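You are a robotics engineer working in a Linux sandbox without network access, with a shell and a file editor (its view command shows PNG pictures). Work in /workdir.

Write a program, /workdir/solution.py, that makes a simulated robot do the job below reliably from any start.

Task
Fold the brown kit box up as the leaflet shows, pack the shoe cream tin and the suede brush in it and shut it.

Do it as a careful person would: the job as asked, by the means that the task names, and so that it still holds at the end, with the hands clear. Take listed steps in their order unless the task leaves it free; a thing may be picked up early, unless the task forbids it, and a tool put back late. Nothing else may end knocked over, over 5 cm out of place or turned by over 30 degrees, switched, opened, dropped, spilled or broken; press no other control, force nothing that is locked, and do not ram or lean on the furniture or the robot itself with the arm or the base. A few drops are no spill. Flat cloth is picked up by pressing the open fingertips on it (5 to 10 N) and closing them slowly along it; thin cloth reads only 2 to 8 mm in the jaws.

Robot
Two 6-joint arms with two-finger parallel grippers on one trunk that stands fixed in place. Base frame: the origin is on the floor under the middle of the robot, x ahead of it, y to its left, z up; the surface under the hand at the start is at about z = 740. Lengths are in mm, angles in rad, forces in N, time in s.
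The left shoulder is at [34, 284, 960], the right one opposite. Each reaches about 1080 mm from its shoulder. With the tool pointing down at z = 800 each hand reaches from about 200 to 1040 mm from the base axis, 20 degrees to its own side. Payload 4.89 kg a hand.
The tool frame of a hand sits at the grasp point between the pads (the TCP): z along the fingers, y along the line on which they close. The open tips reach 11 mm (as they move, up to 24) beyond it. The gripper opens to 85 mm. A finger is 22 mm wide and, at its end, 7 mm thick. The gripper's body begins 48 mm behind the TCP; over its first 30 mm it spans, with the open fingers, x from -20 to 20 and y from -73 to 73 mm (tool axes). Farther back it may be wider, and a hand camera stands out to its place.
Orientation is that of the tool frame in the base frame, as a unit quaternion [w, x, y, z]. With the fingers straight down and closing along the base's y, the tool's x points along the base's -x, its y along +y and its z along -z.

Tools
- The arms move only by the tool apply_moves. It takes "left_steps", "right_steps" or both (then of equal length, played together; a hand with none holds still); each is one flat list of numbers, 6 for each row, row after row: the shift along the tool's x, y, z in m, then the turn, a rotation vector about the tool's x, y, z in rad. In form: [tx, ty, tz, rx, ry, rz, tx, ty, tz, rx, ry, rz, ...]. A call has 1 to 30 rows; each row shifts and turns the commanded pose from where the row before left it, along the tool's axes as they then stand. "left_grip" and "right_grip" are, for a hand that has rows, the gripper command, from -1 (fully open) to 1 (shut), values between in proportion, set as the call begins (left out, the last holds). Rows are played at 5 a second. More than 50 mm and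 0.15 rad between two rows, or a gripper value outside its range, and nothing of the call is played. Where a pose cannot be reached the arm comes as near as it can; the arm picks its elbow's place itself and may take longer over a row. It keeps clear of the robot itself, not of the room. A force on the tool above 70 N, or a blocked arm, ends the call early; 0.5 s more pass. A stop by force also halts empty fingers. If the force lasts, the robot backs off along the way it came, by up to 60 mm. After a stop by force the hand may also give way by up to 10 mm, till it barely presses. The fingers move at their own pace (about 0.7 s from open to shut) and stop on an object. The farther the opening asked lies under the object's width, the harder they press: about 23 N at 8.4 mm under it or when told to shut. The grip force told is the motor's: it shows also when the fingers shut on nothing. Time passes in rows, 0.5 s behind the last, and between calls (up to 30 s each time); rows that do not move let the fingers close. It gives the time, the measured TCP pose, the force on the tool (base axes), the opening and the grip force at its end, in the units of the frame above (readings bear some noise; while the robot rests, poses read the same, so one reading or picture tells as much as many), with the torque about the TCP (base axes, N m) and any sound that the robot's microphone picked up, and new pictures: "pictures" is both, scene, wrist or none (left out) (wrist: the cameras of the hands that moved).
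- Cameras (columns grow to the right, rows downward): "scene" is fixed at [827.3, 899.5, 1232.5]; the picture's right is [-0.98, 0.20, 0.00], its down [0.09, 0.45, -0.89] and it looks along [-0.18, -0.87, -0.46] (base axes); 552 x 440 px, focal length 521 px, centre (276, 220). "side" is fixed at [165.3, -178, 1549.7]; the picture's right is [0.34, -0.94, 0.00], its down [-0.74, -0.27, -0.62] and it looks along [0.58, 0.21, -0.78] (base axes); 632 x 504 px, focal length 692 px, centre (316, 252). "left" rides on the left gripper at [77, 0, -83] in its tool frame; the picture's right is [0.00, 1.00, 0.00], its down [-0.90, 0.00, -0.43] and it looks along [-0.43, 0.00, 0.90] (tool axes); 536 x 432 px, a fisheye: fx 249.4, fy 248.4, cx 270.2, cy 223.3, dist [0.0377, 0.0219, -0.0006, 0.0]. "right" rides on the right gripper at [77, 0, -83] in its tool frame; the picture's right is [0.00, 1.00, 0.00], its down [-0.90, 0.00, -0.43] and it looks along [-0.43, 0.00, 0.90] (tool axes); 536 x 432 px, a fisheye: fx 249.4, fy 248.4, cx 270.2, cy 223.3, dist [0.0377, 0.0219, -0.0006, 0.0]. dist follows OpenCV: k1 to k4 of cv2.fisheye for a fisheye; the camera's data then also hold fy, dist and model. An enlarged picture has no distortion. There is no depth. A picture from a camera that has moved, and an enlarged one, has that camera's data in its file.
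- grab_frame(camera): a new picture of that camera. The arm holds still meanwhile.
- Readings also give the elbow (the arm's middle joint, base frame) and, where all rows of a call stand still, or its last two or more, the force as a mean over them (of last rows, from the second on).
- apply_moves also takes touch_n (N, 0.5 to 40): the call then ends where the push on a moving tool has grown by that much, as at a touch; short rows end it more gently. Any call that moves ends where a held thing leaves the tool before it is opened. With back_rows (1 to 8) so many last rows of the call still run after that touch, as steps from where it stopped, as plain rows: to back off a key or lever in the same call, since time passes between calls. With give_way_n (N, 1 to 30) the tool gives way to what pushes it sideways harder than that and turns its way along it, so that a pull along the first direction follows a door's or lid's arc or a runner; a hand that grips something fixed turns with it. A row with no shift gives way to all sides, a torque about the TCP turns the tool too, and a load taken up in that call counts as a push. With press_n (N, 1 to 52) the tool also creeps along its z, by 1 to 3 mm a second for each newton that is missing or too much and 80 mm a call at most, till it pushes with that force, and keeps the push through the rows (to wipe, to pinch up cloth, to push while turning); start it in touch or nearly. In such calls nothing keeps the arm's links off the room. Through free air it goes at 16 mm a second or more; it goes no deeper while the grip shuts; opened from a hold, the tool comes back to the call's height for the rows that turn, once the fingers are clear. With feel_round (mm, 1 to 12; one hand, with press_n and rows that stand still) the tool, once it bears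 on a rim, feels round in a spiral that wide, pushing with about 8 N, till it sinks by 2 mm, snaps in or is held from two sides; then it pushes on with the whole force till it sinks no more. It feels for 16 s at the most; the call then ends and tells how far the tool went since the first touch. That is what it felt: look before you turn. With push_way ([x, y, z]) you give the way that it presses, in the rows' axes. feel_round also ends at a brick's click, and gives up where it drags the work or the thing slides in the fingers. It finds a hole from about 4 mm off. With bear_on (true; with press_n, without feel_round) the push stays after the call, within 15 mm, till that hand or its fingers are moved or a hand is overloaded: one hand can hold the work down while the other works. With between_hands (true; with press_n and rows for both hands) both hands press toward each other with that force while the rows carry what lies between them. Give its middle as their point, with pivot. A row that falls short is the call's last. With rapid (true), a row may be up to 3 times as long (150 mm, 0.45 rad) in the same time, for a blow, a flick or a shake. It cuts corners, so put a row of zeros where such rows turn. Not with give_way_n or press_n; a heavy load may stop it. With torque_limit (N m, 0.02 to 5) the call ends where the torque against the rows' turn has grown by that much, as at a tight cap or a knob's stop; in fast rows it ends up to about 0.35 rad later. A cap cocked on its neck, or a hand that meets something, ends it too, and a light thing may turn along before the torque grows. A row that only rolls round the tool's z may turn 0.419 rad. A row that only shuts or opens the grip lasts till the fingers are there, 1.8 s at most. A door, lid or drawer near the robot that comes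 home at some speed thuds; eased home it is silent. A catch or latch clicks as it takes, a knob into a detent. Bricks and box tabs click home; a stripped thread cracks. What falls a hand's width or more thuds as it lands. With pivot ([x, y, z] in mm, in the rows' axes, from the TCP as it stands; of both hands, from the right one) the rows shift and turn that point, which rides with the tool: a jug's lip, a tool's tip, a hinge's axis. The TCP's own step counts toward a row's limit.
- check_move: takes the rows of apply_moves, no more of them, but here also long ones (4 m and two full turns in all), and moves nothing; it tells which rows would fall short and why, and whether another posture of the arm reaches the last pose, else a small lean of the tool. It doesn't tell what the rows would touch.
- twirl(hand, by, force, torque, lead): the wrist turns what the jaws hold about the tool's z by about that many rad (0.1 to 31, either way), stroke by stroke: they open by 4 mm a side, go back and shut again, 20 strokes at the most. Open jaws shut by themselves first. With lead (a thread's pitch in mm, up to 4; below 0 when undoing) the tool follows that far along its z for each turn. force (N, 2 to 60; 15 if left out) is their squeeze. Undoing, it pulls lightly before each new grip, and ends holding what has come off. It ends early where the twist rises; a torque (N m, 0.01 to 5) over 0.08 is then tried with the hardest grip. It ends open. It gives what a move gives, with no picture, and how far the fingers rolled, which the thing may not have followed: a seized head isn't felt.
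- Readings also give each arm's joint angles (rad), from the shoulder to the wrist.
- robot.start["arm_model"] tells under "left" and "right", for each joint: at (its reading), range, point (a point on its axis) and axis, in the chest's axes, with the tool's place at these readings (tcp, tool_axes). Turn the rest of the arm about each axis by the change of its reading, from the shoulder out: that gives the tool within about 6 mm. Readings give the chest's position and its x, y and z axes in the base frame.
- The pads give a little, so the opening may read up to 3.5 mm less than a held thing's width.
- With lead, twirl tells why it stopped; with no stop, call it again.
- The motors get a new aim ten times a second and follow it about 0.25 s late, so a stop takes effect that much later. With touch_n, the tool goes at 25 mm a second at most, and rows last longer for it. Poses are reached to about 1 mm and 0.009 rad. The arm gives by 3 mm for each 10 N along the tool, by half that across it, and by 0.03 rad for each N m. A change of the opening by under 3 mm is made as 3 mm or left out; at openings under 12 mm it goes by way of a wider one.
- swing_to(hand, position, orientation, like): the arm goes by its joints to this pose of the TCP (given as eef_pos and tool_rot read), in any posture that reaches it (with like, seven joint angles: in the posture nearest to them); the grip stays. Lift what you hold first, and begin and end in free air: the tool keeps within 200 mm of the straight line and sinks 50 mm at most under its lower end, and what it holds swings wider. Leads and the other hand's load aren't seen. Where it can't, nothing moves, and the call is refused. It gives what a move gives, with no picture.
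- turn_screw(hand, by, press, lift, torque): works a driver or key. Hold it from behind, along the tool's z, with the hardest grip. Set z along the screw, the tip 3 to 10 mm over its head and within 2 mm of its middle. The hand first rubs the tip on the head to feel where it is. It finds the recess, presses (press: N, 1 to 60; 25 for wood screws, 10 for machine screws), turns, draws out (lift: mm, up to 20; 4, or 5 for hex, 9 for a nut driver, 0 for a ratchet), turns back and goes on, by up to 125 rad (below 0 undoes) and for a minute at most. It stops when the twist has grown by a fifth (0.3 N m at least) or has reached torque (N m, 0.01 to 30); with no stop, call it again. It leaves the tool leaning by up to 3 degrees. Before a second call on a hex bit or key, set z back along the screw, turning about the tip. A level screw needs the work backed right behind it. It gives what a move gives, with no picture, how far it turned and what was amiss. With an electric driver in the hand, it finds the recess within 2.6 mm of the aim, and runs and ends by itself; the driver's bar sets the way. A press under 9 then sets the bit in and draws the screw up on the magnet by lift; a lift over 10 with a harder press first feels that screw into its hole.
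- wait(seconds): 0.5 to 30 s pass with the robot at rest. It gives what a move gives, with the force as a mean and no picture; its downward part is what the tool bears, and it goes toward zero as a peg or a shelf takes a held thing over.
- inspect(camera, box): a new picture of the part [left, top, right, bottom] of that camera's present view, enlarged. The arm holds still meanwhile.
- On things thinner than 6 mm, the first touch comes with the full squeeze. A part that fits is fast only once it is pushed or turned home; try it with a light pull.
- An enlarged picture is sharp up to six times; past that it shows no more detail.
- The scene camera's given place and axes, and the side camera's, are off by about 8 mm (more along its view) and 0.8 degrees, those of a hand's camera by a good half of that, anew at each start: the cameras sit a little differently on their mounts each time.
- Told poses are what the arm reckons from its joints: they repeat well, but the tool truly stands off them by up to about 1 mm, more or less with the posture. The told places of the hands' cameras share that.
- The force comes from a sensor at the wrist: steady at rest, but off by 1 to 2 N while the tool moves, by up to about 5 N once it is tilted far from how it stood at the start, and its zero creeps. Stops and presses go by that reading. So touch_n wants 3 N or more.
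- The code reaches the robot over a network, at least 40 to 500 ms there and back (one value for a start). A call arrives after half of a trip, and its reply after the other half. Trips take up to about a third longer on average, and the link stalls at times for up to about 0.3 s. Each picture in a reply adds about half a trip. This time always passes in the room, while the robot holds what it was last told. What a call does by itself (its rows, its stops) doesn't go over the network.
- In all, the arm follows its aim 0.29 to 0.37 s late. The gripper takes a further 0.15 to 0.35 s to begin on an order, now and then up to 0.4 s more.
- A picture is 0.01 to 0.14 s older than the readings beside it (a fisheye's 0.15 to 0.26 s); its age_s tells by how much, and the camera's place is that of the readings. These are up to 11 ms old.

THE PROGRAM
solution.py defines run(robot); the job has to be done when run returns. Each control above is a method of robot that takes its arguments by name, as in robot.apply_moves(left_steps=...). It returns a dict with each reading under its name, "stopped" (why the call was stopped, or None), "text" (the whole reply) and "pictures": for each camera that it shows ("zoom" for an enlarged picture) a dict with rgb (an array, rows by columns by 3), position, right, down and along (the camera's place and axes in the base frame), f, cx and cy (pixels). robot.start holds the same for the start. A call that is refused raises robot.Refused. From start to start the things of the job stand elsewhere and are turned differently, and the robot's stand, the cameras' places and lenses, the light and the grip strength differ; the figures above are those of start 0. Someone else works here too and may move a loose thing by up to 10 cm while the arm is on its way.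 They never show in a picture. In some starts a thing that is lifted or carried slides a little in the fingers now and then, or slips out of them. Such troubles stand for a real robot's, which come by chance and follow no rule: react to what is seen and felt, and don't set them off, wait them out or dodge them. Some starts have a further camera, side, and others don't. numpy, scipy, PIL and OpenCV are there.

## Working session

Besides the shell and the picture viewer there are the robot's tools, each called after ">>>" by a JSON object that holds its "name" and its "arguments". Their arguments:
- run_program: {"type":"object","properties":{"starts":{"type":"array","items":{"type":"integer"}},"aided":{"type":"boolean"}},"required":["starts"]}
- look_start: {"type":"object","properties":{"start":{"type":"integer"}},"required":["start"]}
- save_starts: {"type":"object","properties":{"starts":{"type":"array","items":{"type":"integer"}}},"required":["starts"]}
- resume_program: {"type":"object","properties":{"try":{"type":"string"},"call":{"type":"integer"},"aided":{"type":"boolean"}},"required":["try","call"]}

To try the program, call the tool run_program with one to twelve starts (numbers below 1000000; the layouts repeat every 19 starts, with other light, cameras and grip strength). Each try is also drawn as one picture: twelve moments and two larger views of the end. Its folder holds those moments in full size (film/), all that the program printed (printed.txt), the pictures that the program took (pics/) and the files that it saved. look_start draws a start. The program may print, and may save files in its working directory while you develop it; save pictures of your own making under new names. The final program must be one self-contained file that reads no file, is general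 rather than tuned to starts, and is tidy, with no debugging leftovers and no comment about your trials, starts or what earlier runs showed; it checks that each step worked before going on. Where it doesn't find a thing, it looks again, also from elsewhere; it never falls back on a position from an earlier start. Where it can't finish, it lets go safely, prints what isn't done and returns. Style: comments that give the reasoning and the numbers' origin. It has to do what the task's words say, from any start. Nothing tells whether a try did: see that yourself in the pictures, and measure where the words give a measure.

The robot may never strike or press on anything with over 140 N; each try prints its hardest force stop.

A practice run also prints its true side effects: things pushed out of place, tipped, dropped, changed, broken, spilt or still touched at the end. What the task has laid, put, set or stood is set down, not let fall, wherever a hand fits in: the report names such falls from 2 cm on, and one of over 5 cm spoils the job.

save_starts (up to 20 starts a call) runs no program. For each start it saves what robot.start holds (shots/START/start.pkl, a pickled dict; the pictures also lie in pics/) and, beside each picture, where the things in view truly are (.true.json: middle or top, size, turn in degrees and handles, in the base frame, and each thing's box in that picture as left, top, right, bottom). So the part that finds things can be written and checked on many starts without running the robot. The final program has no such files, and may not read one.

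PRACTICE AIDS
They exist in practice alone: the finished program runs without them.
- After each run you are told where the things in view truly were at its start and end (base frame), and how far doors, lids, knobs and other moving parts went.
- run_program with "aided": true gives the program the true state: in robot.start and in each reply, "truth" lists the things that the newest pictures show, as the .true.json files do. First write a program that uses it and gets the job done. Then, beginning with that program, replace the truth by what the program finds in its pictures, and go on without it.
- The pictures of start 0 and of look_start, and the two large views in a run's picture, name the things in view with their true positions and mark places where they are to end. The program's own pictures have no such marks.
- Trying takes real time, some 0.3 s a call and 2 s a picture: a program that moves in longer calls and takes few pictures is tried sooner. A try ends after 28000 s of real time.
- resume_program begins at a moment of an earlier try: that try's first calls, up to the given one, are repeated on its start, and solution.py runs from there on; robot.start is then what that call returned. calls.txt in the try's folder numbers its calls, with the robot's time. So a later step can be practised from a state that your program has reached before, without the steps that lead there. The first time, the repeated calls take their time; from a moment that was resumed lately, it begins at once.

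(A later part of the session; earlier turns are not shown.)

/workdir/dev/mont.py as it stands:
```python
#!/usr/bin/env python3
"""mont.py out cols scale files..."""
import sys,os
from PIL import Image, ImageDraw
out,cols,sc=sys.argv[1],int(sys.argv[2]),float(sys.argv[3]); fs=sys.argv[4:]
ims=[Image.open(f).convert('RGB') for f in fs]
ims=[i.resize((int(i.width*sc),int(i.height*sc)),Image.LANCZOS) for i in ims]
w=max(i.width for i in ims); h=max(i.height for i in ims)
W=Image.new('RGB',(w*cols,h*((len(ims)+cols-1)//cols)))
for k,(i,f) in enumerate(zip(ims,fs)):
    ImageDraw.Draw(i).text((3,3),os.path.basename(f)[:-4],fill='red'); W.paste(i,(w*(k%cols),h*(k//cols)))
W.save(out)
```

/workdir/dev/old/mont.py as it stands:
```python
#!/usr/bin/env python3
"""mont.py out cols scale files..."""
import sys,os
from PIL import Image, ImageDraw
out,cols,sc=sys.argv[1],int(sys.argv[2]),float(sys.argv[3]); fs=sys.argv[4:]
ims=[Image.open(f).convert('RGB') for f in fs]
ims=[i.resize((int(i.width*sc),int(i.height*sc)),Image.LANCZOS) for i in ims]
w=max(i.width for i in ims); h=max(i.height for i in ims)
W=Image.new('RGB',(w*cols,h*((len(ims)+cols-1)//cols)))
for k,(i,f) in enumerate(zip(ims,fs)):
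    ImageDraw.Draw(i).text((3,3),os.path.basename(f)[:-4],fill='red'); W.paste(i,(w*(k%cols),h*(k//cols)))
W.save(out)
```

>>> {"name": "run_program", "arguments": {"starts": [0,1,2,3,4,5], "aided": true}}

```text
start 0: the program ran to its end; ended at 1015 s after 481 calls; force stops 0; side effects: none; picture: runs/040_start0/film.png
truly, at the start (base frame, mm): brown kit box middle [744.0, 85.0, 741.0], turned -39.0 degrees; shoe cream tin middle [503.0, -90.0, 750.0], turned -163.0 degrees; brown kit box inside top [746.0, 86.0, 743.0], turned -39.0 degrees; suede brush middle [561.0, -218.0, 752.0], turned -169.0 degrees; leaflet middle [879.0, -190.0, 873.0], turned -138.0 degrees; brown kit box inner wall middle [641.0, -43.0, 741.0], turned to -0.0 degrees (shut 90.0, open 0.0); brown kit box right front ear middle [771.0, -76.0, 741.0], turned to -0.0 degrees (shut 90.0, open 0.0); brown kit box wall top middle [659.0, -21.0, 741.0], turned to -0.0 degrees (shut 90.0, open 0.0); brown kit box left side middle [650.0, 162.0, 741.0], turned to 0.0 degrees (shut 90.0, open 0.0); brown kit box left front ear middle [582.0, 78.0, 741.0], turned to -0.0 degrees (shut 90.0, open 0.0); brown kit box front wall middle [677.0, 2.0, 741.0], turned to -0.0 degrees (shut 90.0, open 0.0); brown kit box left back ear middle [717.0, 245.0, 741.0], turned to 0.0 degrees (shut 90.0, open 0.0); brown kit box right side middle [839.0, 8.0, 741.0], turned to 0.0 degrees (shut 90.0, open 0.0); brown kit box back wall middle [812.0, 168.0, 741.0], turned to -0.0 degrees (shut 90.0, open 0.0); brown kit box left lid wing middle [792.0, 320.0, 741.0], turned to 0.0 degrees (shut 90.0, open 0.0)
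truly, at the end (base frame, mm): brown kit box middle [698.0, 104.0, 741.0], turned -30.0 degrees; shoe cream tin middle [503.0, -90.0, 750.0], turned -163.0 degrees; brown kit box inside top [699.0, 105.0, 743.0], turned -30.0 degrees; suede brush middle [561.0, -218.0, 752.0], turned -169.0 degrees; brown kit box left side middle [609.0, 154.0, 766.0], turned to 76.3 degrees (shut 90.0, open 0.0); brown kit box left back ear middle [673.0, 210.0, 773.0], turned to 86.7 degrees (shut 90.0, open 0.0); brown kit box left front ear middle [595.0, 71.0, 773.0], turned to 87.7 degrees (shut 90.0, open 0.0); brown kit box inner wall middle [635.0, -8.0, 787.0], turned to 37.7 degrees (shut 90.0, open 0.0); brown kit box back wall middle [751.0, 197.0, 742.0], turned to 0.0 degrees (shut 90.0, open 0.0); brown kit box right front ear middle [725.0, -4.0, 775.0], turned to 85.7 degrees (shut 90.0, open 0.0); brown kit box front wall middle [646.0, 11.0, 749.0], turned to 16.8 degrees (shut 90.0, open 0.0); brown kit box wall top middle [633.0, -11.0, 759.0], turned to 46.4 degrees (shut 90.0, open 0.0); brown kit box right back ear middle [805.0, 136.0, 774.0], turned to 85.0 degrees (shut 90.0, open 0.0); brown kit box right side middle [789.0, 52.0, 766.0], turned to 72.2 degrees (shut 90.0, open 0.0); brown kit box left lid wing middle [706.0, 344.0, 742.0], turned to 0.6 degrees (shut 90.0, open 0.0); brown kit box lid middle [802.0, 286.0, 742.0], turned to -0.0 degrees (shut 90.0, open 0.0)
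truly, parts that move: brown kit box inner wall turns from 90 (shut) to 0 (open) degrees: -0 at the start, -0 to 81 on the way, 37.7 at the end; brown kit box right front ear turns from 90 (shut) to 0 (open) degrees: -0 at the start, -12.3 to 160.8 on the way, 85.7 at the end; brown kit box wall top turns from 90 (shut) to 0 (open) degrees: -0 at the start, -0 to 97.4 on the way, 46.4 at the end; brown kit box left side turns from 90 (shut) to 0 (open) degrees: 0 at the start, 0 to 142.6 on the way, 76.3 at the end; brown kit box left front ear turns from 90 (shut) to 0 (open) degrees: -0 at the start, -17.2 to 162.9 on the way, 87.7 at the end; brown kit box front wall turns from 90 (shut) to 0 (open) degrees: -0 at the start, -0 to 90.7 on the way, 16.8 at the end; brown kit box left back ear turns from 90 (shut) to 0 (open) degrees: 0 at the start, -17.1 to 163 on the way, 86.7 at the end; brown kit box right side turns from 90 (shut) to 0 (open) degrees: 0 at the start, 0 to 140.6 on the way, 72.2 at the end
not ok 7 front wall rolled over

start 1: the program ran to its end; ended at 951 s after 396 calls; force stops 5, the hardest at 78 N; side effects: kit box roll is still touched; kit box lid is still touched; picture: runs/040_start1/film.png
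truly, at the start (base frame, mm): brown kit box middle [572.0, 124.0, 741.0], turned -59.0 degrees; shoe cream tin middle [348.0, -55.0, 750.0], turned -171.0 degrees; brown kit box inside top [573.0, 125.0, 743.0], turned -59.0 degrees; suede brush middle [432.0, -131.0, 752.0], turned 176.0 degrees; brown kit box left back ear middle [600.0, 284.0, 741.0], turned to 0.0 degrees (shut 90.0, open 0.0); brown kit box left side middle [509.0, 229.0, 741.0], turned to 0.0 degrees (shut 90.0, open 0.0); leaflet middle [754.0, -131.0, 873.0], turned -143.0 degrees; brown kit box left lid wing middle [697.0, 329.0, 741.0], turned to 0.0 degrees (shut 90.0, open 0.0); brown kit box back wall middle [664.0, 179.0, 741.0], turned to -0.0 degrees (shut 90.0, open 0.0); brown kit box lid middle [751.0, 232.0, 741.0], turned to 0.0 degrees (shut 90.0, open 0.0); brown kit box left front ear middle [417.0, 173.0, 741.0], turned to -0.0 degrees (shut 90.0, open 0.0); brown kit box lid flap middle [835.0, 282.0, 741.0], turned to 0.0 degrees (shut 90.0, open 0.0); brown kit box right front ear middle [542.0, -36.0, 741.0], turned to -0.0 degrees (shut 90.0, open 0.0); brown kit box front wall middle [480.0, 69.0, 741.0], turned to -0.0 degrees (shut 90.0, open 0.0); brown kit box right back ear middle [726.0, 74.0, 741.0], turned to 0.0 degrees (shut 90.0, open 0.0); brown kit box right lid wing middle [811.0, 138.0, 741.0], turned to 0.0 degrees (shut 90.0, open 0.0)
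truly, at the end (base frame, mm): brown kit box middle [499.0, 76.0, 741.0], turned -62.0 degrees; shoe cream tin middle [481.0, 108.0, 753.0], turned -84.0 degrees; brown kit box inside top [501.0, 76.0, 743.0], turned -62.0 degrees; suede brush middle [522.0, 36.0, 755.0], turned -152.0 degrees; brown kit box wall top middle [430.0, 39.0, 793.0], turned to 75.3 degrees (shut 90.0, open 0.0); brown kit box front wall middle [427.0, 37.0, 767.0], turned to 89.7 degrees (shut 90.0, open 0.0); brown kit box inner wall middle [434.0, 40.0, 769.0], turned to 103.6 degrees (shut 90.0, open 0.0); brown kit box lid flap middle [466.0, 58.0, 894.0], turned to 85.5 degrees (shut 90.0, open 0.0); brown kit box lid middle [526.0, 90.0, 850.0], turned to 40.5 degrees (shut 90.0, open 0.0); brown kit box right front ear middle [462.0, -21.0, 768.0], turned to 89.6 degrees (shut 90.0, open 0.0); brown kit box left front ear middle [398.0, 99.0, 768.0], turned to 90.2 degrees (shut 90.0, open 0.0); brown kit box right lid wing middle [555.0, 0.0, 839.0], turned to 86.2 degrees (shut 90.0, open 0.0); brown kit box left lid wing middle [465.0, 168.0, 840.0], turned to 73.3 degrees (shut 90.0, open 0.0); brown kit box right side middle [545.0, -10.0, 767.0], turned to 88.6 degrees (shut 90.0, open 0.0); brown kit box left side middle [453.0, 161.0, 767.0], turned to 88.2 degrees (shut 90.0, open 0.0); brown kit box back wall middle [571.0, 114.0, 767.0], turned to 91.1 degrees (shut 90.0, open 0.0)
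truly, parts that move: brown kit box left back ear turns from 90 (shut) to 0 (open) degrees: 0 at the start, -16.5 to 162.2 on the way, 86.5 at the end; brown kit box left side turns from 90 (shut) to 0 (open) degrees: 0 at the start, 0 to 142.4 on the way, 88.2 at the end; brown kit box left lid wing turns from 90 (shut) to 0 (open) degrees: 0 at the start, 0 to 159.5 on the way, 73.3 at the end; brown kit box back wall turns from 90 (shut) to 0 (open) degrees: -0 at the start, -0 to 91.4 on the way, 91.1 at the end; brown kit box lid turns from 90 (shut) to 0 (open) degrees: 0 at the start, -0.3 to 41.6 on the way, 40.5 at the end; brown kit box left front ear turns from 90 (shut) to 0 (open) degrees: -0 at the start, -16.5 to 161.5 on the way, 90.2 at the end; brown kit box lid flap turns from 90 (shut) to 0 (open) degrees: 0 at the start, 0 to 159.6 on the way, 85.5 at the end; brown kit box right front ear turns from 90 (shut) to 0 (open) degrees: -0 at the start, -11 to 160.4 on the way, 89.6 at the end
not ok 15 lid shut

start 2: the program ran to its end; ended at 759 s after 350 calls; force stops 0; side effects: none; picture: runs/040_start2/film.png
truly, at the start (base frame, mm): brown kit box middle [599.0, 46.0, 741.0], turned -42.0 degrees; shoe cream tin middle [423.0, -133.0, 750.0], turned -153.0 degrees; brown kit box inside top [600.0, 47.0, 743.0], turned -42.0 degrees; suede brush middle [574.0, -201.0, 752.0], turned -119.0 degrees; brown kit box left lid wing middle [658.0, 279.0, 741.0], turned to 0.0 degrees (shut 90.0, open 0.0); brown kit box lid middle [739.0, 202.0, 741.0], turned to 0.0 degrees (shut 90.0, open 0.0); brown kit box left back ear middle [579.0, 207.0, 741.0], turned to 0.0 degrees (shut 90.0, open 0.0); brown kit box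 lid flap middle [804.0, 274.0, 741.0], turned to 0.0 degrees (shut 90.0, open 0.0); brown kit box back wall middle [670.0, 126.0, 741.0], turned to -0.0 degrees (shut 90.0, open 0.0); leaflet middle [830.0, -258.0, 873.0], turned -149.0 degrees; brown kit box right lid wing middle [824.0, 129.0, 741.0], turned to 0.0 degrees (shut 90.0, open 0.0); brown kit box left side middle [508.0, 128.0, 741.0], turned to 0.0 degrees (shut 90.0, open 0.0); brown kit box right front ear middle [618.0, -115.0, 741.0], turned to -0.0 degrees (shut 90.0, open 0.0); brown kit box right back ear middle [761.0, 44.0, 741.0], turned to 0.0 degrees (shut 90.0, open 0.0); brown kit box inner wall middle [489.0, -76.0, 741.0], turned to -0.0 degrees (shut 90.0, open 0.0); brown kit box wall top middle [508.0, -55.0, 741.0], turned to -0.0 degrees (shut 90.0, open 0.0)
truly, at the end (base frame, mm): brown kit box middle [597.0, 39.0, 741.0], turned -43.0 degrees; shoe cream tin middle [568.0, 66.0, 753.0], turned 134.0 degrees; brown kit box inside top [598.0, 41.0, 743.0], turned -43.0 degrees; suede brush middle [630.0, 9.0, 755.0], turned -132.0 degrees; brown kit box lid middle [600.0, 43.0, 792.0], turned to 90.0 degrees (shut 90.0, open 0.0); brown kit box wall top middle [543.0, -18.0, 793.0], turned to 81.7 degrees (shut 90.0, open 0.0); brown kit box lid flap middle [548.0, -13.0, 771.0], turned to 90.2 degrees (shut 90.0, open 0.0); brown kit box inner wall middle [546.0, -16.0, 768.0], turned to 97.4 degrees (shut 90.0, open 0.0); brown kit box front wall middle [541.0, -21.0, 767.0], turned to 89.5 degrees (shut 90.0, open 0.0); brown kit box right lid wing middle [666.0, -22.0, 773.0], turned to 87.8 degrees (shut 90.0, open 0.0); brown kit box left lid wing middle [529.0, 103.0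, 773.0], turned to 88.1 degrees (shut 90.0, open 0.0); brown kit box right front ear middle [593.0, -64.0, 767.0], turned to 89.6 degrees (shut 90.0, open 0.0); brown kit box left front ear middle [494.0, 27.0, 767.0], turned to 89.6 degrees (shut 90.0, open 0.0); brown kit box back wall middle [652.0, 99.0, 767.0], turned to 90.0 degrees (shut 90.0, open 0.0); brown kit box right side middle [668.0, -26.0, 767.0], turned to 89.2 degrees (shut 90.0, open 0.0); brown kit box left side middle [526.0, 105.0, 767.0], turned to 90.4 degrees (shut 90.0, open 0.0)
truly, parts that move: brown kit box left lid wing turns from 90 (shut) to 0 (open) degrees: 0 at the start, 0 to 162.2 on the way, 88.1 at the end; brown kit box lid turns from 90 (shut) to 0 (open) degrees: 0 at the start, -0.5 to 90 on the way, 90 at the end; brown kit box left back ear turns from 90 (shut) to 0 (open) degrees: 0 at the start, -14.3 to 159.6 on the way, 86.1 at the end; brown kit box lid flap turns from 90 (shut) to 0 (open) degrees: 0 at the start, 0 to 161.5 on the way, 90.2 at the end; brown kit box back wall turns from 90 (shut) to 0 (open) degrees: -0 at the start, -0.1 to 90.5 on the way, 90 at the end; brown kit box right lid wing turns from 90 (shut) to 0 (open) degrees: 0 at the start, 0 to 159.7 on the way, 87.8 at the end; brown kit box left side turns from 90 (shut) to 0 (open) degrees: 0 at the start, 0 to 141.6 on the way, 90.4 at the end; brown kit box right front ear turns from 90 (shut) to 0 (open) degrees: -0 at the start, -13.2 to 160.5 on the way, 89.6 at the end

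start 3: the program ran to its end; ended at 882 s after 468 calls; force stops 0; side effects: none; picture: runs/040_start3/film.png
truly, at the start (base frame, mm): brown kit box middle [630.0, 25.0, 741.0], turned -69.0 degrees; shoe cream tin middle [416.0, -151.0, 750.0], turned -99.0 degrees; brown kit box inside top [631.0, 26.0, 743.0], turned -69.0 degrees; suede brush middle [484.0, -266.0, 752.0], turned 136.0 degrees; brown kit box left side middle [586.0, 140.0, 741.0], turned to 0.0 degrees (shut 90.0, open 0.0); brown kit box left back ear middle [686.0, 177.0, 741.0], turned to 0.0 degrees (shut 90.0, open 0.0); brown kit box right front ear middle [573.0, -127.0, 741.0], turned to -0.0 degrees (shut 90.0, open 0.0); brown kit box left front ear middle [486.0, 101.0, 741.0], turned to -0.0 degrees (shut 90.0, open 0.0); brown kit box back wall middle [730.0, 64.0, 741.0], turned to -0.0 degrees (shut 90.0, open 0.0); brown kit box front wall middle [529.0, -13.0, 741.0], turned to -0.0 degrees (shut 90.0, open 0.0); brown kit box right side middle [673.0, -89.0, 741.0], turned to 0.0 degrees (shut 90.0, open 0.0); brown kit box wall top middle [502.0, -23.0, 741.0], turned to -0.0 degrees (shut 90.0, open 0.0); brown kit box left lid wing middle [789.0, 205.0, 741.0], turned to 0.0 degrees (shut 90.0, open 0.0); brown kit box inner wall middle [476.0, -33.0, 741.0], turned to -0.0 degrees (shut 90.0, open 0.0); brown kit box lid middle [825.0, 100.0, 741.0], turned to 0.0 degrees (shut 90.0, open 0.0); leaflet middle [902.0, -233.0, 873.0], turned -134.0 degrees
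truly, at the end (base frame, mm): brown kit box middle [618.0, 22.0, 742.0], turned -72.0 degrees; shoe cream tin middle [416.0, -151.0, 750.0], turned -99.0 degrees; brown kit box inside top [619.0, 22.0, 743.0], turned -72.0 degrees; suede brush middle [484.0, -266.0, 752.0], turned 136.0 degrees; brown kit box left side middle [586.0, 119.0, 766.0], turned to 75.9 degrees (shut 90.0, open 0.0); brown kit box left back ear middle [671.0, 118.0, 773.0], turned to 85.4 degrees (shut 90.0, open 0.0); brown kit box left front ear middle [519.0, 68.0, 773.0], turned to 86.2 degrees (shut 90.0, open 0.0); brown kit box inner wall middle [502.0, -15.0, 785.0], turned to 47.7 degrees (shut 90.0, open 0.0); brown kit box back wall middle [720.0, 54.0, 741.0], turned to -0.0 degrees (shut 90.0, open 0.0); brown kit box right front ear middle [564.0, -75.0, 774.0], turned to 84.9 degrees (shut 90.0, open 0.0); brown kit box front wall middle [517.0, -11.0, 749.0], turned to 17.0 degrees (shut 90.0, open 0.0); brown kit box wall top middle [492.0, -19.0, 760.0], turned to 52.7 degrees (shut 90.0, open 0.0); brown kit box right back ear middle [718.0, -27.0, 774.0], turned to 85.5 degrees (shut 90.0, open 0.0); brown kit box right side middle [650.0, -77.0, 766.0], turned to 73.2 degrees (shut 90.0, open 0.0); brown kit box left lid wing middle [786.0, 193.0, 742.0], turned to 0.9 degrees (shut 90.0, open 0.0); brown kit box lid middle [817.0, 86.0, 742.0], turned to 0.0 degrees (shut 90.0, open 0.0)
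truly, parts that move: brown kit box left side turns from 90 (shut) to 0 (open) degrees: 0 at the start, 0 to 142.8 on the way, 75.9 at the end; brown kit box left back ear turns from 90 (shut) to 0 (open) degrees: 0 at the start, -17.6 to 161.9 on the way, 85.4 at the end; brown kit box right front ear turns from 90 (shut) to 0 (open) degrees: -0 at the start, -14.7 to 160 on the way, 84.9 at the end; brown kit box left front ear turns from 90 (shut) to 0 (open) degrees: -0 at the start, -17.6 to 162 on the way, 86.2 at the end; brown kit box back wall turns from 90 (shut) to 0 (open) degrees: -0 at the start, -0 to 0.3 on the way, -0 at the end; brown kit box front wall turns from 90 (shut) to 0 (open) degrees: -0 at the start, -0 to 90.6 on the way, 17 at the end; brown kit box right side turns from 90 (shut) to 0 (open) degrees: 0 at the start, 0 to 141.8 on the way, 73.2 at the end; brown kit box wall top turns from 90 (shut) to 0 (open) degrees: -0 at the start, -0 to 97.3 on the way, 52.7 at the end
not ok 7 front wall rolled over

start 4: the program ran to its end; ended at 942 s after 484 calls; force stops 0; side effects: none; picture: runs/040_start4/film.png
truly, at the start (base frame, mm): brown kit box middle [746.0, 65.0, 741.0], turned -41.0 degrees; shoe cream tin middle [542.0, -84.0, 750.0], turned -118.0 degrees; brown kit box inside top [747.0, 66.0, 743.0], turned -41.0 degrees; suede brush middle [559.0, -184.0, 752.0], turned 67.0 degrees; brown kit box left side middle [653.0, 145.0, 741.0], turned to 0.0 degrees (shut 90.0, open 0.0); brown kit box inner wall middle [638.0, -60.0, 741.0], turned to -0.0 degrees (shut 90.0, open 0.0); brown kit box left back ear middle [723.0, 225.0, 741.0], turned to 0.0 degrees (shut 90.0, open 0.0);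 brown kit box wall top middle [657.0, -38.0, 741.0], turned to -0.0 degrees (shut 90.0, open 0.0); brown kit box left front ear middle [583.0, 63.0, 741.0], turned to -0.0 degrees (shut 90.0, open 0.0); brown kit box front wall middle [676.0, -16.0, 741.0], turned to -0.0 degrees (shut 90.0, open 0.0); brown kit box right front ear middle [768.0, -96.0, 741.0], turned to -0.0 degrees (shut 90.0, open 0.0); brown kit box left lid wing middle [800.0, 299.0, 741.0], turned to 0.0 degrees (shut 90.0, open 0.0); brown kit box back wall middle [816.0, 146.0, 741.0], turned to -0.0 degrees (shut 90.0, open 0.0); brown kit box lid middle [882.0, 223.0, 741.0], turned to 0.0 degrees (shut 90.0, open 0.0)
truly, at the end (base frame, mm): brown kit box middle [722.0, 86.0, 741.0], turned -11.0 degrees; shoe cream tin middle [542.0, -84.0, 750.0], turned -118.0 degrees; brown kit box inside top [722.0, 87.0, 743.0], turned -11.0 degrees; suede brush middle [559.0, -184.0, 752.0], turned 67.0 degrees; brown kit box left side middle [621.0, 105.0, 766.0], turned to 76.6 degrees (shut 90.0, open 0.0); brown kit box left back ear middle [663.0, 178.0, 773.0], turned to 86.5 degrees (shut 90.0, open 0.0); brown kit box left front ear middle [634.0, 21.0, 773.0], turned to 86.6 degrees (shut 90.0, open 0.0); brown kit box inner wall middle [700.0, -31.0, 785.0], turned to 54.5 degrees (shut 90.0, open 0.0); brown kit box back wall middle [742.0, 191.0, 742.0], turned to 0.0 degrees (shut 90.0, open 0.0); brown kit box right front ear middle [783.0, -8.0, 776.0], turned to 85.3 degrees (shut 90.0, open 0.0); brown kit box front wall middle [702.0, -18.0, 750.0], turned to 18.2 degrees (shut 90.0, open 0.0); brown kit box wall top middle [697.0, -43.0, 761.0], turned to 50.5 degrees (shut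 90.0, open 0.0); brown kit box right back ear middle [814.0, 150.0, 775.0], turned to 85.6 degrees (shut 90.0, open 0.0); brown kit box right side middle [825.0, 66.0, 766.0], turned to 69.6 degrees (shut 90.0, open 0.0); brown kit box left lid wing middle [652.0, 315.0, 742.0], turned to 0.0 degrees (shut 90.0, open 0.0); brown kit box lid middle [761.0, 291.0, 742.0], turned to -0.0 degrees (shut 90.0, open 0.0)
truly, parts that move: brown kit box left side turns from 90 (shut) to 0 (open) degrees: 0 at the start, 0 to 144 on the way, 76.6 at the end; brown kit box inner wall turns from 90 (shut) to 0 (open) degrees: -0 at the start, -0 to 100.4 on the way, 54.5 at the end; brown kit box left back ear turns from 90 (shut) to 0 (open) degrees: 0 at the start, -20.7 to 163.6 on the way, 86.5 at the end; brown kit box wall top turns from 90 (shut) to 0 (open) degrees: -0 at the start, -0 to 93.8 on the way, 50.5 at the end; brown kit box left front ear turns from 90 (shut) to 0 (open) degrees: -0 at the start, -20.7 to 163 on the way, 86.6 at the end; brown kit box front wall turns from 90 (shut) to 0 (open) degrees: -0 at the start, -0 to 90.7 on the way, 18.2 at the end; brown kit box right front ear turns from 90 (shut) to 0 (open) degrees: -0 at the start, -9.6 to 160.8 on the way, 85.3 at the end; brown kit box left lid wing turns from 90 (shut) to 0 (open) degrees: 0 at the start, 0 to 0 on the way, 0 at the end
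not ok 7 front wall rolled over

start 5: the program ran to its end; ended at 903 s after 376 calls; force stops 0; side effects: none; picture: runs/040_start5/film.png
truly, at the start (base frame, mm): brown kit box middle [700.0, 132.0, 741.0], turned -28.0 degrees; shoe cream tin middle [481.0, -33.0, 750.0], turned -144.0 degrees; brown kit box inside top [701.0, 134.0, 743.0], turned -28.0 degrees; suede brush middle [620.0, -144.0, 752.0], turned -79.0 degrees; brown kit box left back ear middle [643.0, 284.0, 741.0], turned to 0.0 degrees (shut 90.0, open 0.0); brown kit box left lid wing middle [702.0, 372.0, 741.0], turned to 0.0 degrees (shut 90.0, open 0.0); brown kit box back wall middle [751.0, 227.0, 741.0], turned to -0.0 degrees (shut 90.0, open 0.0); brown kit box lid middle [799.0, 317.0, 741.0], turned to -0.0 degrees (shut 90.0, open 0.0); brown kit box left side middle [592.0, 190.0, 741.0], turned to 0.0 degrees (shut 90.0, open 0.0); brown kit box lid flap middle [845.0, 403.0, 741.0], turned to 0.0 degrees (shut 90.0, open 0.0); brown kit box right back ear middle [858.0, 169.0, 741.0], turned to 0.0 degrees (shut 90.0, open 0.0); brown kit box right lid wing middle [899.0, 267.0, 741.0], turned to 0.0 degrees (shut 90.0, open 0.0); brown kit box left front ear middle [542.0, 95.0, 741.0], turned to -0.0 degrees (shut 90.0, open 0.0); brown kit box right side middle [808.0, 75.0, 741.0], turned to 0.0 degrees (shut 90.0, open 0.0); brown kit box front wall middle [650.0, 38.0, 741.0], turned to -0.0 degrees (shut 90.0, open 0.0); brown kit box wall top middle [636.0, 12.0, 741.0], turned to -0.0 degrees (shut 90.0, open 0.0)
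truly, at the end (base frame, mm): brown kit box middle [690.0, 21.0, 741.0], turned -1.0 degrees; shoe cream tin middle [652.0, 23.0, 753.0], turned 5.0 degrees; brown kit box inside top [690.0, 23.0, 743.0], turned -1.0 degrees; suede brush middle [736.0, 19.0, 755.0], turned -92.0 degrees; brown kit box lid middle [690.0, 27.0, 791.0], turned to 91.7 degrees (shut 90.0, open 0.0); brown kit box wall top middle [688.0, -57.0, 793.0], turned to 83.9 degrees (shut 90.0, open 0.0); brown kit box lid flap middle [689.0, -50.0, 768.0], turned to 88.4 degrees (shut 90.0, open 0.0); brown kit box inner wall middle [689.0, -53.0, 768.0], turned to 95.3 degrees (shut 90.0, open 0.0); brown kit box front wall middle [688.0, -60.0, 767.0], turned to 89.5 degrees (shut 90.0, open 0.0); brown kit box right lid wing middle [783.0, 22.0, 771.0], turned to 87.9 degrees (shut 90.0, open 0.0); brown kit box left lid wing middle [597.0, 26.0, 771.0], turned to 88.1 degrees (shut 90.0, open 0.0); brown kit box right front ear middle [756.0, -58.0, 767.0], turned to 89.6 degrees (shut 90.0, open 0.0); brown kit box left front ear middle [621.0, -56.0, 767.0], turned to 89.6 degrees (shut 90.0, open 0.0); brown kit box back wall middle [691.0, 103.0, 767.0], turned to 89.4 degrees (shut 90.0, open 0.0); brown kit box right side middle [787.0, 20.0, 767.0], turned to 89.3 degrees (shut 90.0, open 0.0); brown kit box left side middle [594.0, 23.0, 767.0], turned to 90.5 degrees (shut 90.0, open 0.0)
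truly, parts that move: brown kit box left back ear turns from 90 (shut) to 0 (open) degrees: 0 at the start, -16.2 to 160.8 on the way, 86.1 at the end; brown kit box left lid wing turns from 90 (shut) to 0 (open) degrees: 0 at the start, 0 to 162.5 on the way, 88.1 at the end; brown kit box back wall turns from 90 (shut) to 0 (open) degrees: -0 at the start, -0.1 to 90.5 on the way, 89.4 at the end; brown kit box lid turns from 90 (shut) to 0 (open) degrees: -0 at the start, -0.4 to 91.7 on the way, 91.7 at the end; brown kit box left side turns from 90 (shut) to 0 (open) degrees: 0 at the start, 0 to 142.2 on the way, 90.5 at the end; brown kit box lid flap turns from 90 (shut) to 0 (open) degrees: 0 at the start, 0 to 161.6 on the way, 88.4 at the end; brown kit box right back ear turns from 90 (shut) to 0 (open) degrees: 0 at the start, -12.2 to 160.7 on the way, 84.4 at the end; brown kit box right lid wing turns from 90 (shut) to 0 (open) degrees: 0 at the start, 0 to 160.9 on the way, 87.9 at the end
```

```bash
cd /workdir; for s in 0 3 4; do echo "#### $s"; awk '/== 7/{f=1} f{print} /RETRY/{if(f) exit}' runs/040_start$s/log.txt | grep -v "pry:\|bear" | sed 's/ d(.*//; s/front://' | cut -c1-110 | tail -29; done
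```

```text
#### 0
 [182] 325 R(9.0,-45.2,54.5) F(-0.2,2.3,5.9) w50 LFE=90 RFE=110 RS=84 WT=71
 [183] 326 R(34.4,-63.1,52.9) F(1.2,0.2,4.0) w50 WT=74
 [184] 328 R(34.3,-63.1,43.0) F(1.3,0.0,5.9) w50 RFE=108 RS=92 WT=88
 [185] 328 R(34.3,-59.2,41.4) F(0.1,2.0,12.6) w46 
  ![186] stopped in row 5 (right hand): the held thing left the tool; the commanded pose is now the measured  
 [186] 328 R(34.3,-59.9,37.9) F(-1.1,-2.9,3.2) w40 IW=39 RFE=105 WT=73
  ![187] stopped in row 5 (right hand): the held thing left the tool; the commanded pose is now the measured  
 [187] 328 R(34.3,-60.6,35.9) F(-0.3,-1.8,3.6) w39 IW=44 RFE=102
 [188] 328 R(34.8,-67.5,20.1) F(-0.8,2.1,4.9) w28 IW=51 RFE=90 WT=97
 [189] 328 R(35.2,-70.0,16.6) F(-0.5,7.6,10.8) w22 IW=62
 [190] 328 R(34.5,-71.4,16.6) F(-2.1,14.6,13.9) w22 IW=64
 [191] 331 R(34.5,-72.9,16.7) F(-3.0,15.9,11.7) w22 WT=95
 [192] 331 R(33.9,-74.6,16.6) F(-4.3,17.9,11.0) w21 IW=66
 [193] 331 R(33.6,-75.7,16.7) F(-4.3,18.7,10.8) w21 RS=90 WT=93
 [194] 331 R(33.2,-77.7,16.7) F(-4.8,20.8,11.4) w21 IW=69
 [195] 331 R(32.9,-79.3,16.6) F(-4.7,21.5,11.4) w20 IW=74 WT=89
 [196] 331 R(32.5,-81.6,16.8) F(-6.2,21.9,11.6) w19 IW=81 WT=84
 [197] 332 R(35.4,-78.9,12.8) F(-0.3,1.7,1.9) w24 IW=76 WT=86
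 [198] 332 R(35.6,-78.4,68.2) F(0.1,-0.3,-0.1) w24 FW=52 IW=44 RFE=82 RS=76 WT=56
 [199] 333 R(35.7,-74.6,63.3) F(-2.1,-3.3,7.8) w14 WT=59
 [200] 334 R(36.0,-71.7,62.4) F(0.5,0.7,18.0) w13 FW=54 RFE=86
 [201] 334 R(36.1,-71.3,61.6) F(0.8,1.0,21.4) w13 
 [202] 334 R(35.8,-70.7,53.5) F(1.6,4.6,12.6) w3 FW=46 IW=59 RFE=96 RS=89 WT=64
 [203] 334 R(35.8,-70.7,53.5) F(1.0,3.8,17.6) w3 
  ![204] stopped in row 5 (right hand): the held thing left the tool; the commanded pose is now the measured  
 [204] 335 R(34.9,-73.2,72.1) F(2.4,3.3,-7.6)  IW=45 LFE=87 RFE=86 RS=76 WT=57
 [205] 336 L(-98.1,14.0,-0.3) F(2.4,-5.2,21.0) w35 FW=44 LS=76
 [209] LOOK b (0.9,-3.0,-1.4)
 RETRY front wall rolled over: not yet
#### 3
 [169] 325 R(9.6,-45.1,54.6) F(-1.0,2.5,6.4) w51 RFE=111 RS=84 WT=71
 [170] 326 R(35.3,-63.4,53.2) F(-0.7,-1.0,2.9) w51 IW=11 WT=75
 [171] 328 R(35.0,-63.0,42.8) F(0.8,0.0,6.2) w51 RFE=109 RS=92 WT=88
 [172] 328 R(35.2,-58.8,42.2) F(-1.5,2.5,13.1) w46 IW=14
 [173] 328 R(35.0,-60.8,35.1) F(-1.0,3.0,14.3) w38 IW=55 RFE=103 WT=66
 [174] 328 R(35.4,-67.6,21.6) F(-1.0,1.9,4.0) w31 FW=88 IW=50 RFE=90 WT=97
  ![175] stopped in row 5 (right hand): the held thing left the tool; the commanded pose is now the measured  
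 [175] 328 R(35.2,-68.8,17.7) F(-1.1,2.2,-0.5) w22 IW=62
  ![176] stopped in row 4 (right hand): the held thing left the tool; the commanded pose is now the measured  
 [176] 328 R(35.0,-69.2,17.7) F(-0.6,2.4,-0.7) w22 
 [177] 328 R(34.6,-71.6,18.0) F(-3.4,14.6,13.0) w20 IW=68 RS=90 WT=93
 [178] 331 R(34.4,-73.4,17.7) F(-3.5,16.6,11.6) w20 
 [179] 331 R(34.2,-74.8,17.8) F(-2.6,17.1,11.3) w20 IW=71 WT=91
 [180] 331 R(33.8,-76.5,17.8) F(-3.7,18.9,10.5) w20 IW=75 WT=88
 [181] 331 R(33.3,-78.4,18.0) F(-4.9,19.6,10.6) w18 IW=82 WT=83
 [182] 331 R(33.1,-80.1,17.9) F(-6.3,20.9,9.9) w18 IW=86 WT=81
 [183] 331 R(33.0,-81.7,17.9) F(-6.2,21.6,10.0) w17 IW=90 WT=78
 [184] 332 R(35.2,-78.5,14.6) F(0.1,1.3,-0.6) w24 IW=81
 [185] 332 R(34.9,-79.0,69.9) F(0.2,0.0,-0.9) w23 FW=52 IW=50 LFE=88 RFE=85 RS=76 WT=55
 [186] 333 R(35.6,-72.1,67.0) F(1.2,1.5,10.0)  FW=48 IW=52 RFE=82
 [187] 334 R(35.5,-70.4,64.7) F(0.7,3.4,22.5)  FW=50 IW=64 RFE=85 RS=78 WT=45
 [188] 334 R(35.2,-74.6,53.7) F(-0.3,-1.9,10.0)  FW=40 IW=67 RFE=92 RS=90 WT=58
 [189] 334 R(35.2,-74.1,53.6) F(-0.9,-2.2,17.6)  LFE=94 RFE=96
 [190] 334 R(35.1,-73.5,53.4) F(0.1,-2.8,23.5)  LFE=99 RFE=101
  ![191] stopped in row 5 (right hand): the held thing left the tool; the commanded pose is now the measured  
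 [191] 335 R(34.2,-76.2,69.9) F(-1.7,-2.4,-10.2)  FW=42 IW=50 LFE=87 RFE=85 RS=76 WT=56
 [192] 336 L(-98.7,13.4,-0.3) F(0.1,-3.6,18.6) w33 LS=76
 [196] LOOK b (0.8,-4.6,-1.9)
 RETRY front wall rolled over: not yet
#### 4
 [186] 328 R(35.8,-62.7,43.9) F(-2.1,0.0,7.7) w52 RS=92 WT=86
 [187] 328 R(36.1,-59.0,43.0) F(-0.8,3.3,15.4) w47 IW=14 LFE=90 RFE=112
 [188] 328 R(36.3,-60.2,42.0) F(-6.3,2.2,27.4) w40 IW=28 RFE=110 WT=78
  ![189] stopped in row 4 (right hand): the held thing left the tool; the commanded pose is now the measured  
 [189] 328 R(35.9,-67.6,21.1) F(-1.0,1.2,2.4) w30 FW=88 IW=58 RFE=90 RS=89 WT=88
 [190] 328 R(35.8,-69.0,19.8) F(1.2,2.2,1.9) w31 
  ![191] stopped in row 5 (right hand): the held thing left the tool; the commanded pose is now the measured  
 [191] 328 R(35.8,-71.0,16.0) F(-1.6,0.5,1.2) w22 IW=67 WT=94
  ![192] stopped in row 4 (right hand): the held thing left the tool; the commanded pose is now the measured  
 [192] 328 R(35.7,-71.2,16.0) F(-2.4,1.2,1.1) w22 
 [193] 328 R(35.3,-73.0,16.2) F(-2.5,12.5,11.1) w20 IW=74 WT=89
 [194] 331 R(35.5,-74.2,16.2) F(-3.4,13.5,10.3) w20 IW=76
 [195] 331 R(34.6,-76.5,16.0) F(-2.2,12.3,9.9) w19 IW=80 WT=85
 [196] 331 R(34.5,-77.3,16.3) F(-4.4,14.9,9.8) w18 IW=85 WT=82
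 [197] 331 R(34.2,-79.2,16.1) F(-3.9,16.7,9.7) w17 IW=90 WT=78
 [198] 331 R(33.7,-81.2,16.3) F(-4.4,17.5,9.2) w16 IW=95 WT=75
 [199] 331 R(33.3,-82.6,16.3) F(-6.1,18.5,9.3) w15 IW=99 WT=73
 [200] 332 R(35.1,-78.4,13.5) F(-0.5,-0.7,-0.1) w24 
 [201] 332 R(35.1,-78.8,69.8) F(-0.6,-0.6,-0.5) w24 FW=52 IW=55 LFE=87 RFE=85 RS=78 WT=52
 [202] 333 R(35.6,-73.6,66.0) F(-0.4,-0.4,7.2)  FW=47 IW=57 RFE=83
 [203] 334 R(35.4,-73.2,54.6) F(-0.7,1.7,2.8)  FW=43 IW=68 RFE=93 RS=89 WT=56
 [204] 334 R(35.4,-73.0,54.5) F(-2.1,0.5,8.0)  LFE=89
 [205] 334 R(35.4,-72.9,54.3) F(-3.2,1.5,15.2)  LFE=92 RFE=95
 [206] 334 R(35.4,-72.6,54.1) F(-5.1,1.1,21.0)  LFE=95 RFE=98
  ![207] stopped in row 5 (right hand): the held thing left the tool; the commanded pose is now the measured  
 [207] 335 R(35.1,-74.7,70.7) F(0.1,-0.3,-8.2)  IW=57 LFE=87 RFE=86 RS=75 WT=54
 [208] 336 L(-98.6,15.4,1.0) F(-0.7,-6.2,22.9) w34 LS=77
 [212] LOOK b (0.9,-2.8,-1.4)
 RETRY front wall rolled over: not yet
```

```bash
cd /workdir && grep -h "== 7" runs/040_start[034]/log.txt; awk '/== 7/{f=1} /== 8/{exit} f{print}' runs/040_start1/log.txt | grep -v "pry:\|bear" | sed 's/ d(.*//; s/front://' | cut -c1-100 | tail -19; awk '/== 15/{f=1} f{print}' runs/040_start1/log.txt | sed 's/ d(.*//' | cut -c1-130 | head -22; for s in 1 2 5; do echo "## $s"; grep "RETRY\|room\|END" runs/040_start$s/log.txt | cut -c1-140; done
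```

```text
== 7 front wall rolled over @150 t=418 cpu=85
== 7 front wall rolled over @137 t=330 cpu=48
== 7 front wall rolled over @152 t=390 cpu=79
 [185] 328 R(35.8,-70.7,16.5) F(0.5,8.6,10.5) w22 IW=62
 [186] 328 R(35.2,-73.1,16.6) F(-0.5,13.6,13.6) w21 IW=68 RS=90 WT=93
 [187] 331 R(35.0,-74.2,16.7) F(-2.2,16.1,13.3) w21 IW=70 WT=92
 [188] 331 R(34.7,-75.8,16.9) F(-2.1,16.5,12.8) w19 IW=80 WT=85
 [189] 331 R(34.2,-77.7,16.9) F(-3.7,18.8,12.0) w18 IW=85 WT=82
 [190] 331 R(34.1,-79.4,17.1) F(-3.8,19.5,12.1) w17 IW=90 WT=78
 [191] 331 R(33.8,-80.8,16.8) F(-3.6,20.2,11.4) w16 IW=95 WT=76
 [192] 331 R(33.7,-84.4,16.8) F(-4.7,18.7,11.8) w10 IW=108 WT=72
 [193] 332 R(35.3,-80.1,13.1) F(-0.2,-0.2,-0.1) w24 IW=101 WT=78
 [194] 332 R(34.6,-78.6,68.8) F(-0.3,0.3,-0.5) w24 
 [195] 333 R(35.2,-74.3,60.6) F(-0.1,-0.2,0.0)  
 [196] 334 R(34.6,-73.6,53.4) F(-0.1,0.6,0.3)  
 [197] 334 R(34.9,-73.5,51.2) F(0.0,2.6,2.7)  IW=99 WT=80
  ![198]  heard: click, click
 [198] 334 R(34.8,-73.6,50.4) F(0.2,0.1,9.4)  
 [199] 334 R(34.8,-71.9,47.6) F(-0.1,4.1,9.9)  IW=96 WT=83
 [200] 335 R(34.5,-74.2,75.7) F(-0.1,0.2,-0.6)  
 [201] 336 L(-98.4,13.5,0.4) F(-1.9,-2.5,15.3) w32 
 [205] LOOK b (-0.1,-3.2,-1.4)
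== 15 lid shut @325 t=799 cpu=81
 plan lid 22 [('l', ''), ('r', '')]
  look 0.16 [8.83 4.46 0.   0.41]
 [330] LOOK b (0.2,0.7,0.1)
 [331] hold:233 R(0.2,-84.7,54.0) F(-0.2,0.3,0.1)  
 [332] bear:231 R(0.6,-86.2,48.3) F(-2.7,-0.2,23.9)  
 [333] shut:465 L(-0.9,93.9,186.2) F(-0.6,0.4,-0.4)  BW=85 LID=7
 [334] shut:465 L(-0.9,30.2,162.5) F(0.3,1.5,1.3)  BW=90 LID=29
 [335] shut:465 L(-0.1,5.9,144.1) F(-6.4,23.5,47.2)  LW=79 LS=88 LID=41
  ![336] stopped in row 6 (left hand): the force on the tool passed its limit at 78 N (the readings are from  
 [336] shut:465 L(0.4,7.9,144.6) F(-1.2,5.0,6.4)  IW=99 WT=80
 RETRY lid shut: the left hand was stopped in row 6 (left hand): the force on the tool passed its limit at 78 N (the readings are 
  look 0.63 [0.33 0.31 0.   0.13]
 [340] LOOK b (0.4,-18.2,-0.2)
 plan lid 22 [('l', ''), ('r', '')]
  look 0.68 [0.25 0.27 0.   0.16]
  look 0.19 [1.93 1.05 0.   0.32]
 [345] LOOK b (0.4,-0.0,0.1)
 [346] hold:233 R(0.1,-84.7,54.5) F(0.3,-0.7,0.6)  LID=17
 [347] bear:231 R(0.9,-86.4,48.1) F(-0.1,-1.7,25.6)  
 [348] shut:465 L(-0.0,93.1,187.1) F(-0.1,0.6,0.0)  BW=72 LID=25
 [349] shut:465 L(-0.1,29.4,163.1) F(0.3,0.9,0.5)  BW=89 LID=31
## 1
 RETRY lid shut: the left hand was stopped in row 6 (left hand): the force on the tool passed its limit at 78 N (the readings are from after
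 RETRY lid shut: the left hand was stopped in row 6 (left hand): the force on the tool passed its limit at 77 N (the readings are from after
 RETRY lid shut: the left hand was stopped in row 6 (left hand): the force on the tool passed its limit at 75 N (the readings are from after
 RETRY lid shut: the left hand was stopped in row 6 (left hand): the force on the tool passed its limit at 77 N (the readings are from after
 RETRY lid shut: the left hand was stopped in row 6 (left hand): the force on the tool passed its limit at 74 N (the readings are from after
END 396 t=951 BW=91 FW=90 IW=104 LFE=90 LW=73 LS=88 LID=40 FLAP=86 RFE=90 RW=86 RS=89 WT=75
## 2
END 350 t=758 BW=90 FW=90 IW=97 LFE=90 LW=88 LS=90 LID=90 FLAP=90 RFE=90 RW=88 RS=89 WT=82
## 5
  room -30.51 13.7
END 376 t=902 BW=89 FW=90 IW=95 LFE=90 LW=88 LS=90 LID=92 FLAP=88 RFE=90 RW=88 RS=89 WT=84
```

```bash
cd /workdir && grep -h "LW=" runs/040_start1/log.txt | sed 's/ d(.*//' | cut -c1-100 | head -8; ls runs/040_start1/pics/*.png | tail -27 | head -3;  python3 dev/mont.py tmp/m.png 3 0.8 $(ls runs/040_start1/pics/*.png | tail -27 | head -6)
```

```text
 [268] pry:251 L(-139.6,209.3,21.3) F(-14.3,0.0,2.1)  LW=30
 [269] pry:252 L(-152.1,209.6,7.6) F(0.5,0.2,-0.7)  LW=10
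 [270] crease:272 L(-137.8,209.6,17.4) F(-14.1,-1.5,3.7)  LW=36
 [271] crease:273 L(-73.9,209.5,12.5) F(-0.7,-1.0,3.5)  LW=160
 [272] crease:274 L(-131.6,209.4,71.3) F(0.1,0.3,-0.9)  LW=86
 [276] LOOK l (0.9,-1.2,-0.0)
 [335] shut:465 L(-0.1,5.9,144.1) F(-6.4,23.5,47.2)  LW=79 LS=88 LID=41
 [350] shut:465 L(0.0,4.5,144.9) F(-6.9,23.9,47.0)  BW=91 LW=76 LID=42
runs/040_start1/pics/363_left.png
runs/040_start1/pics/364_right.png
runs/040_start1/pics/365_scene.png
```

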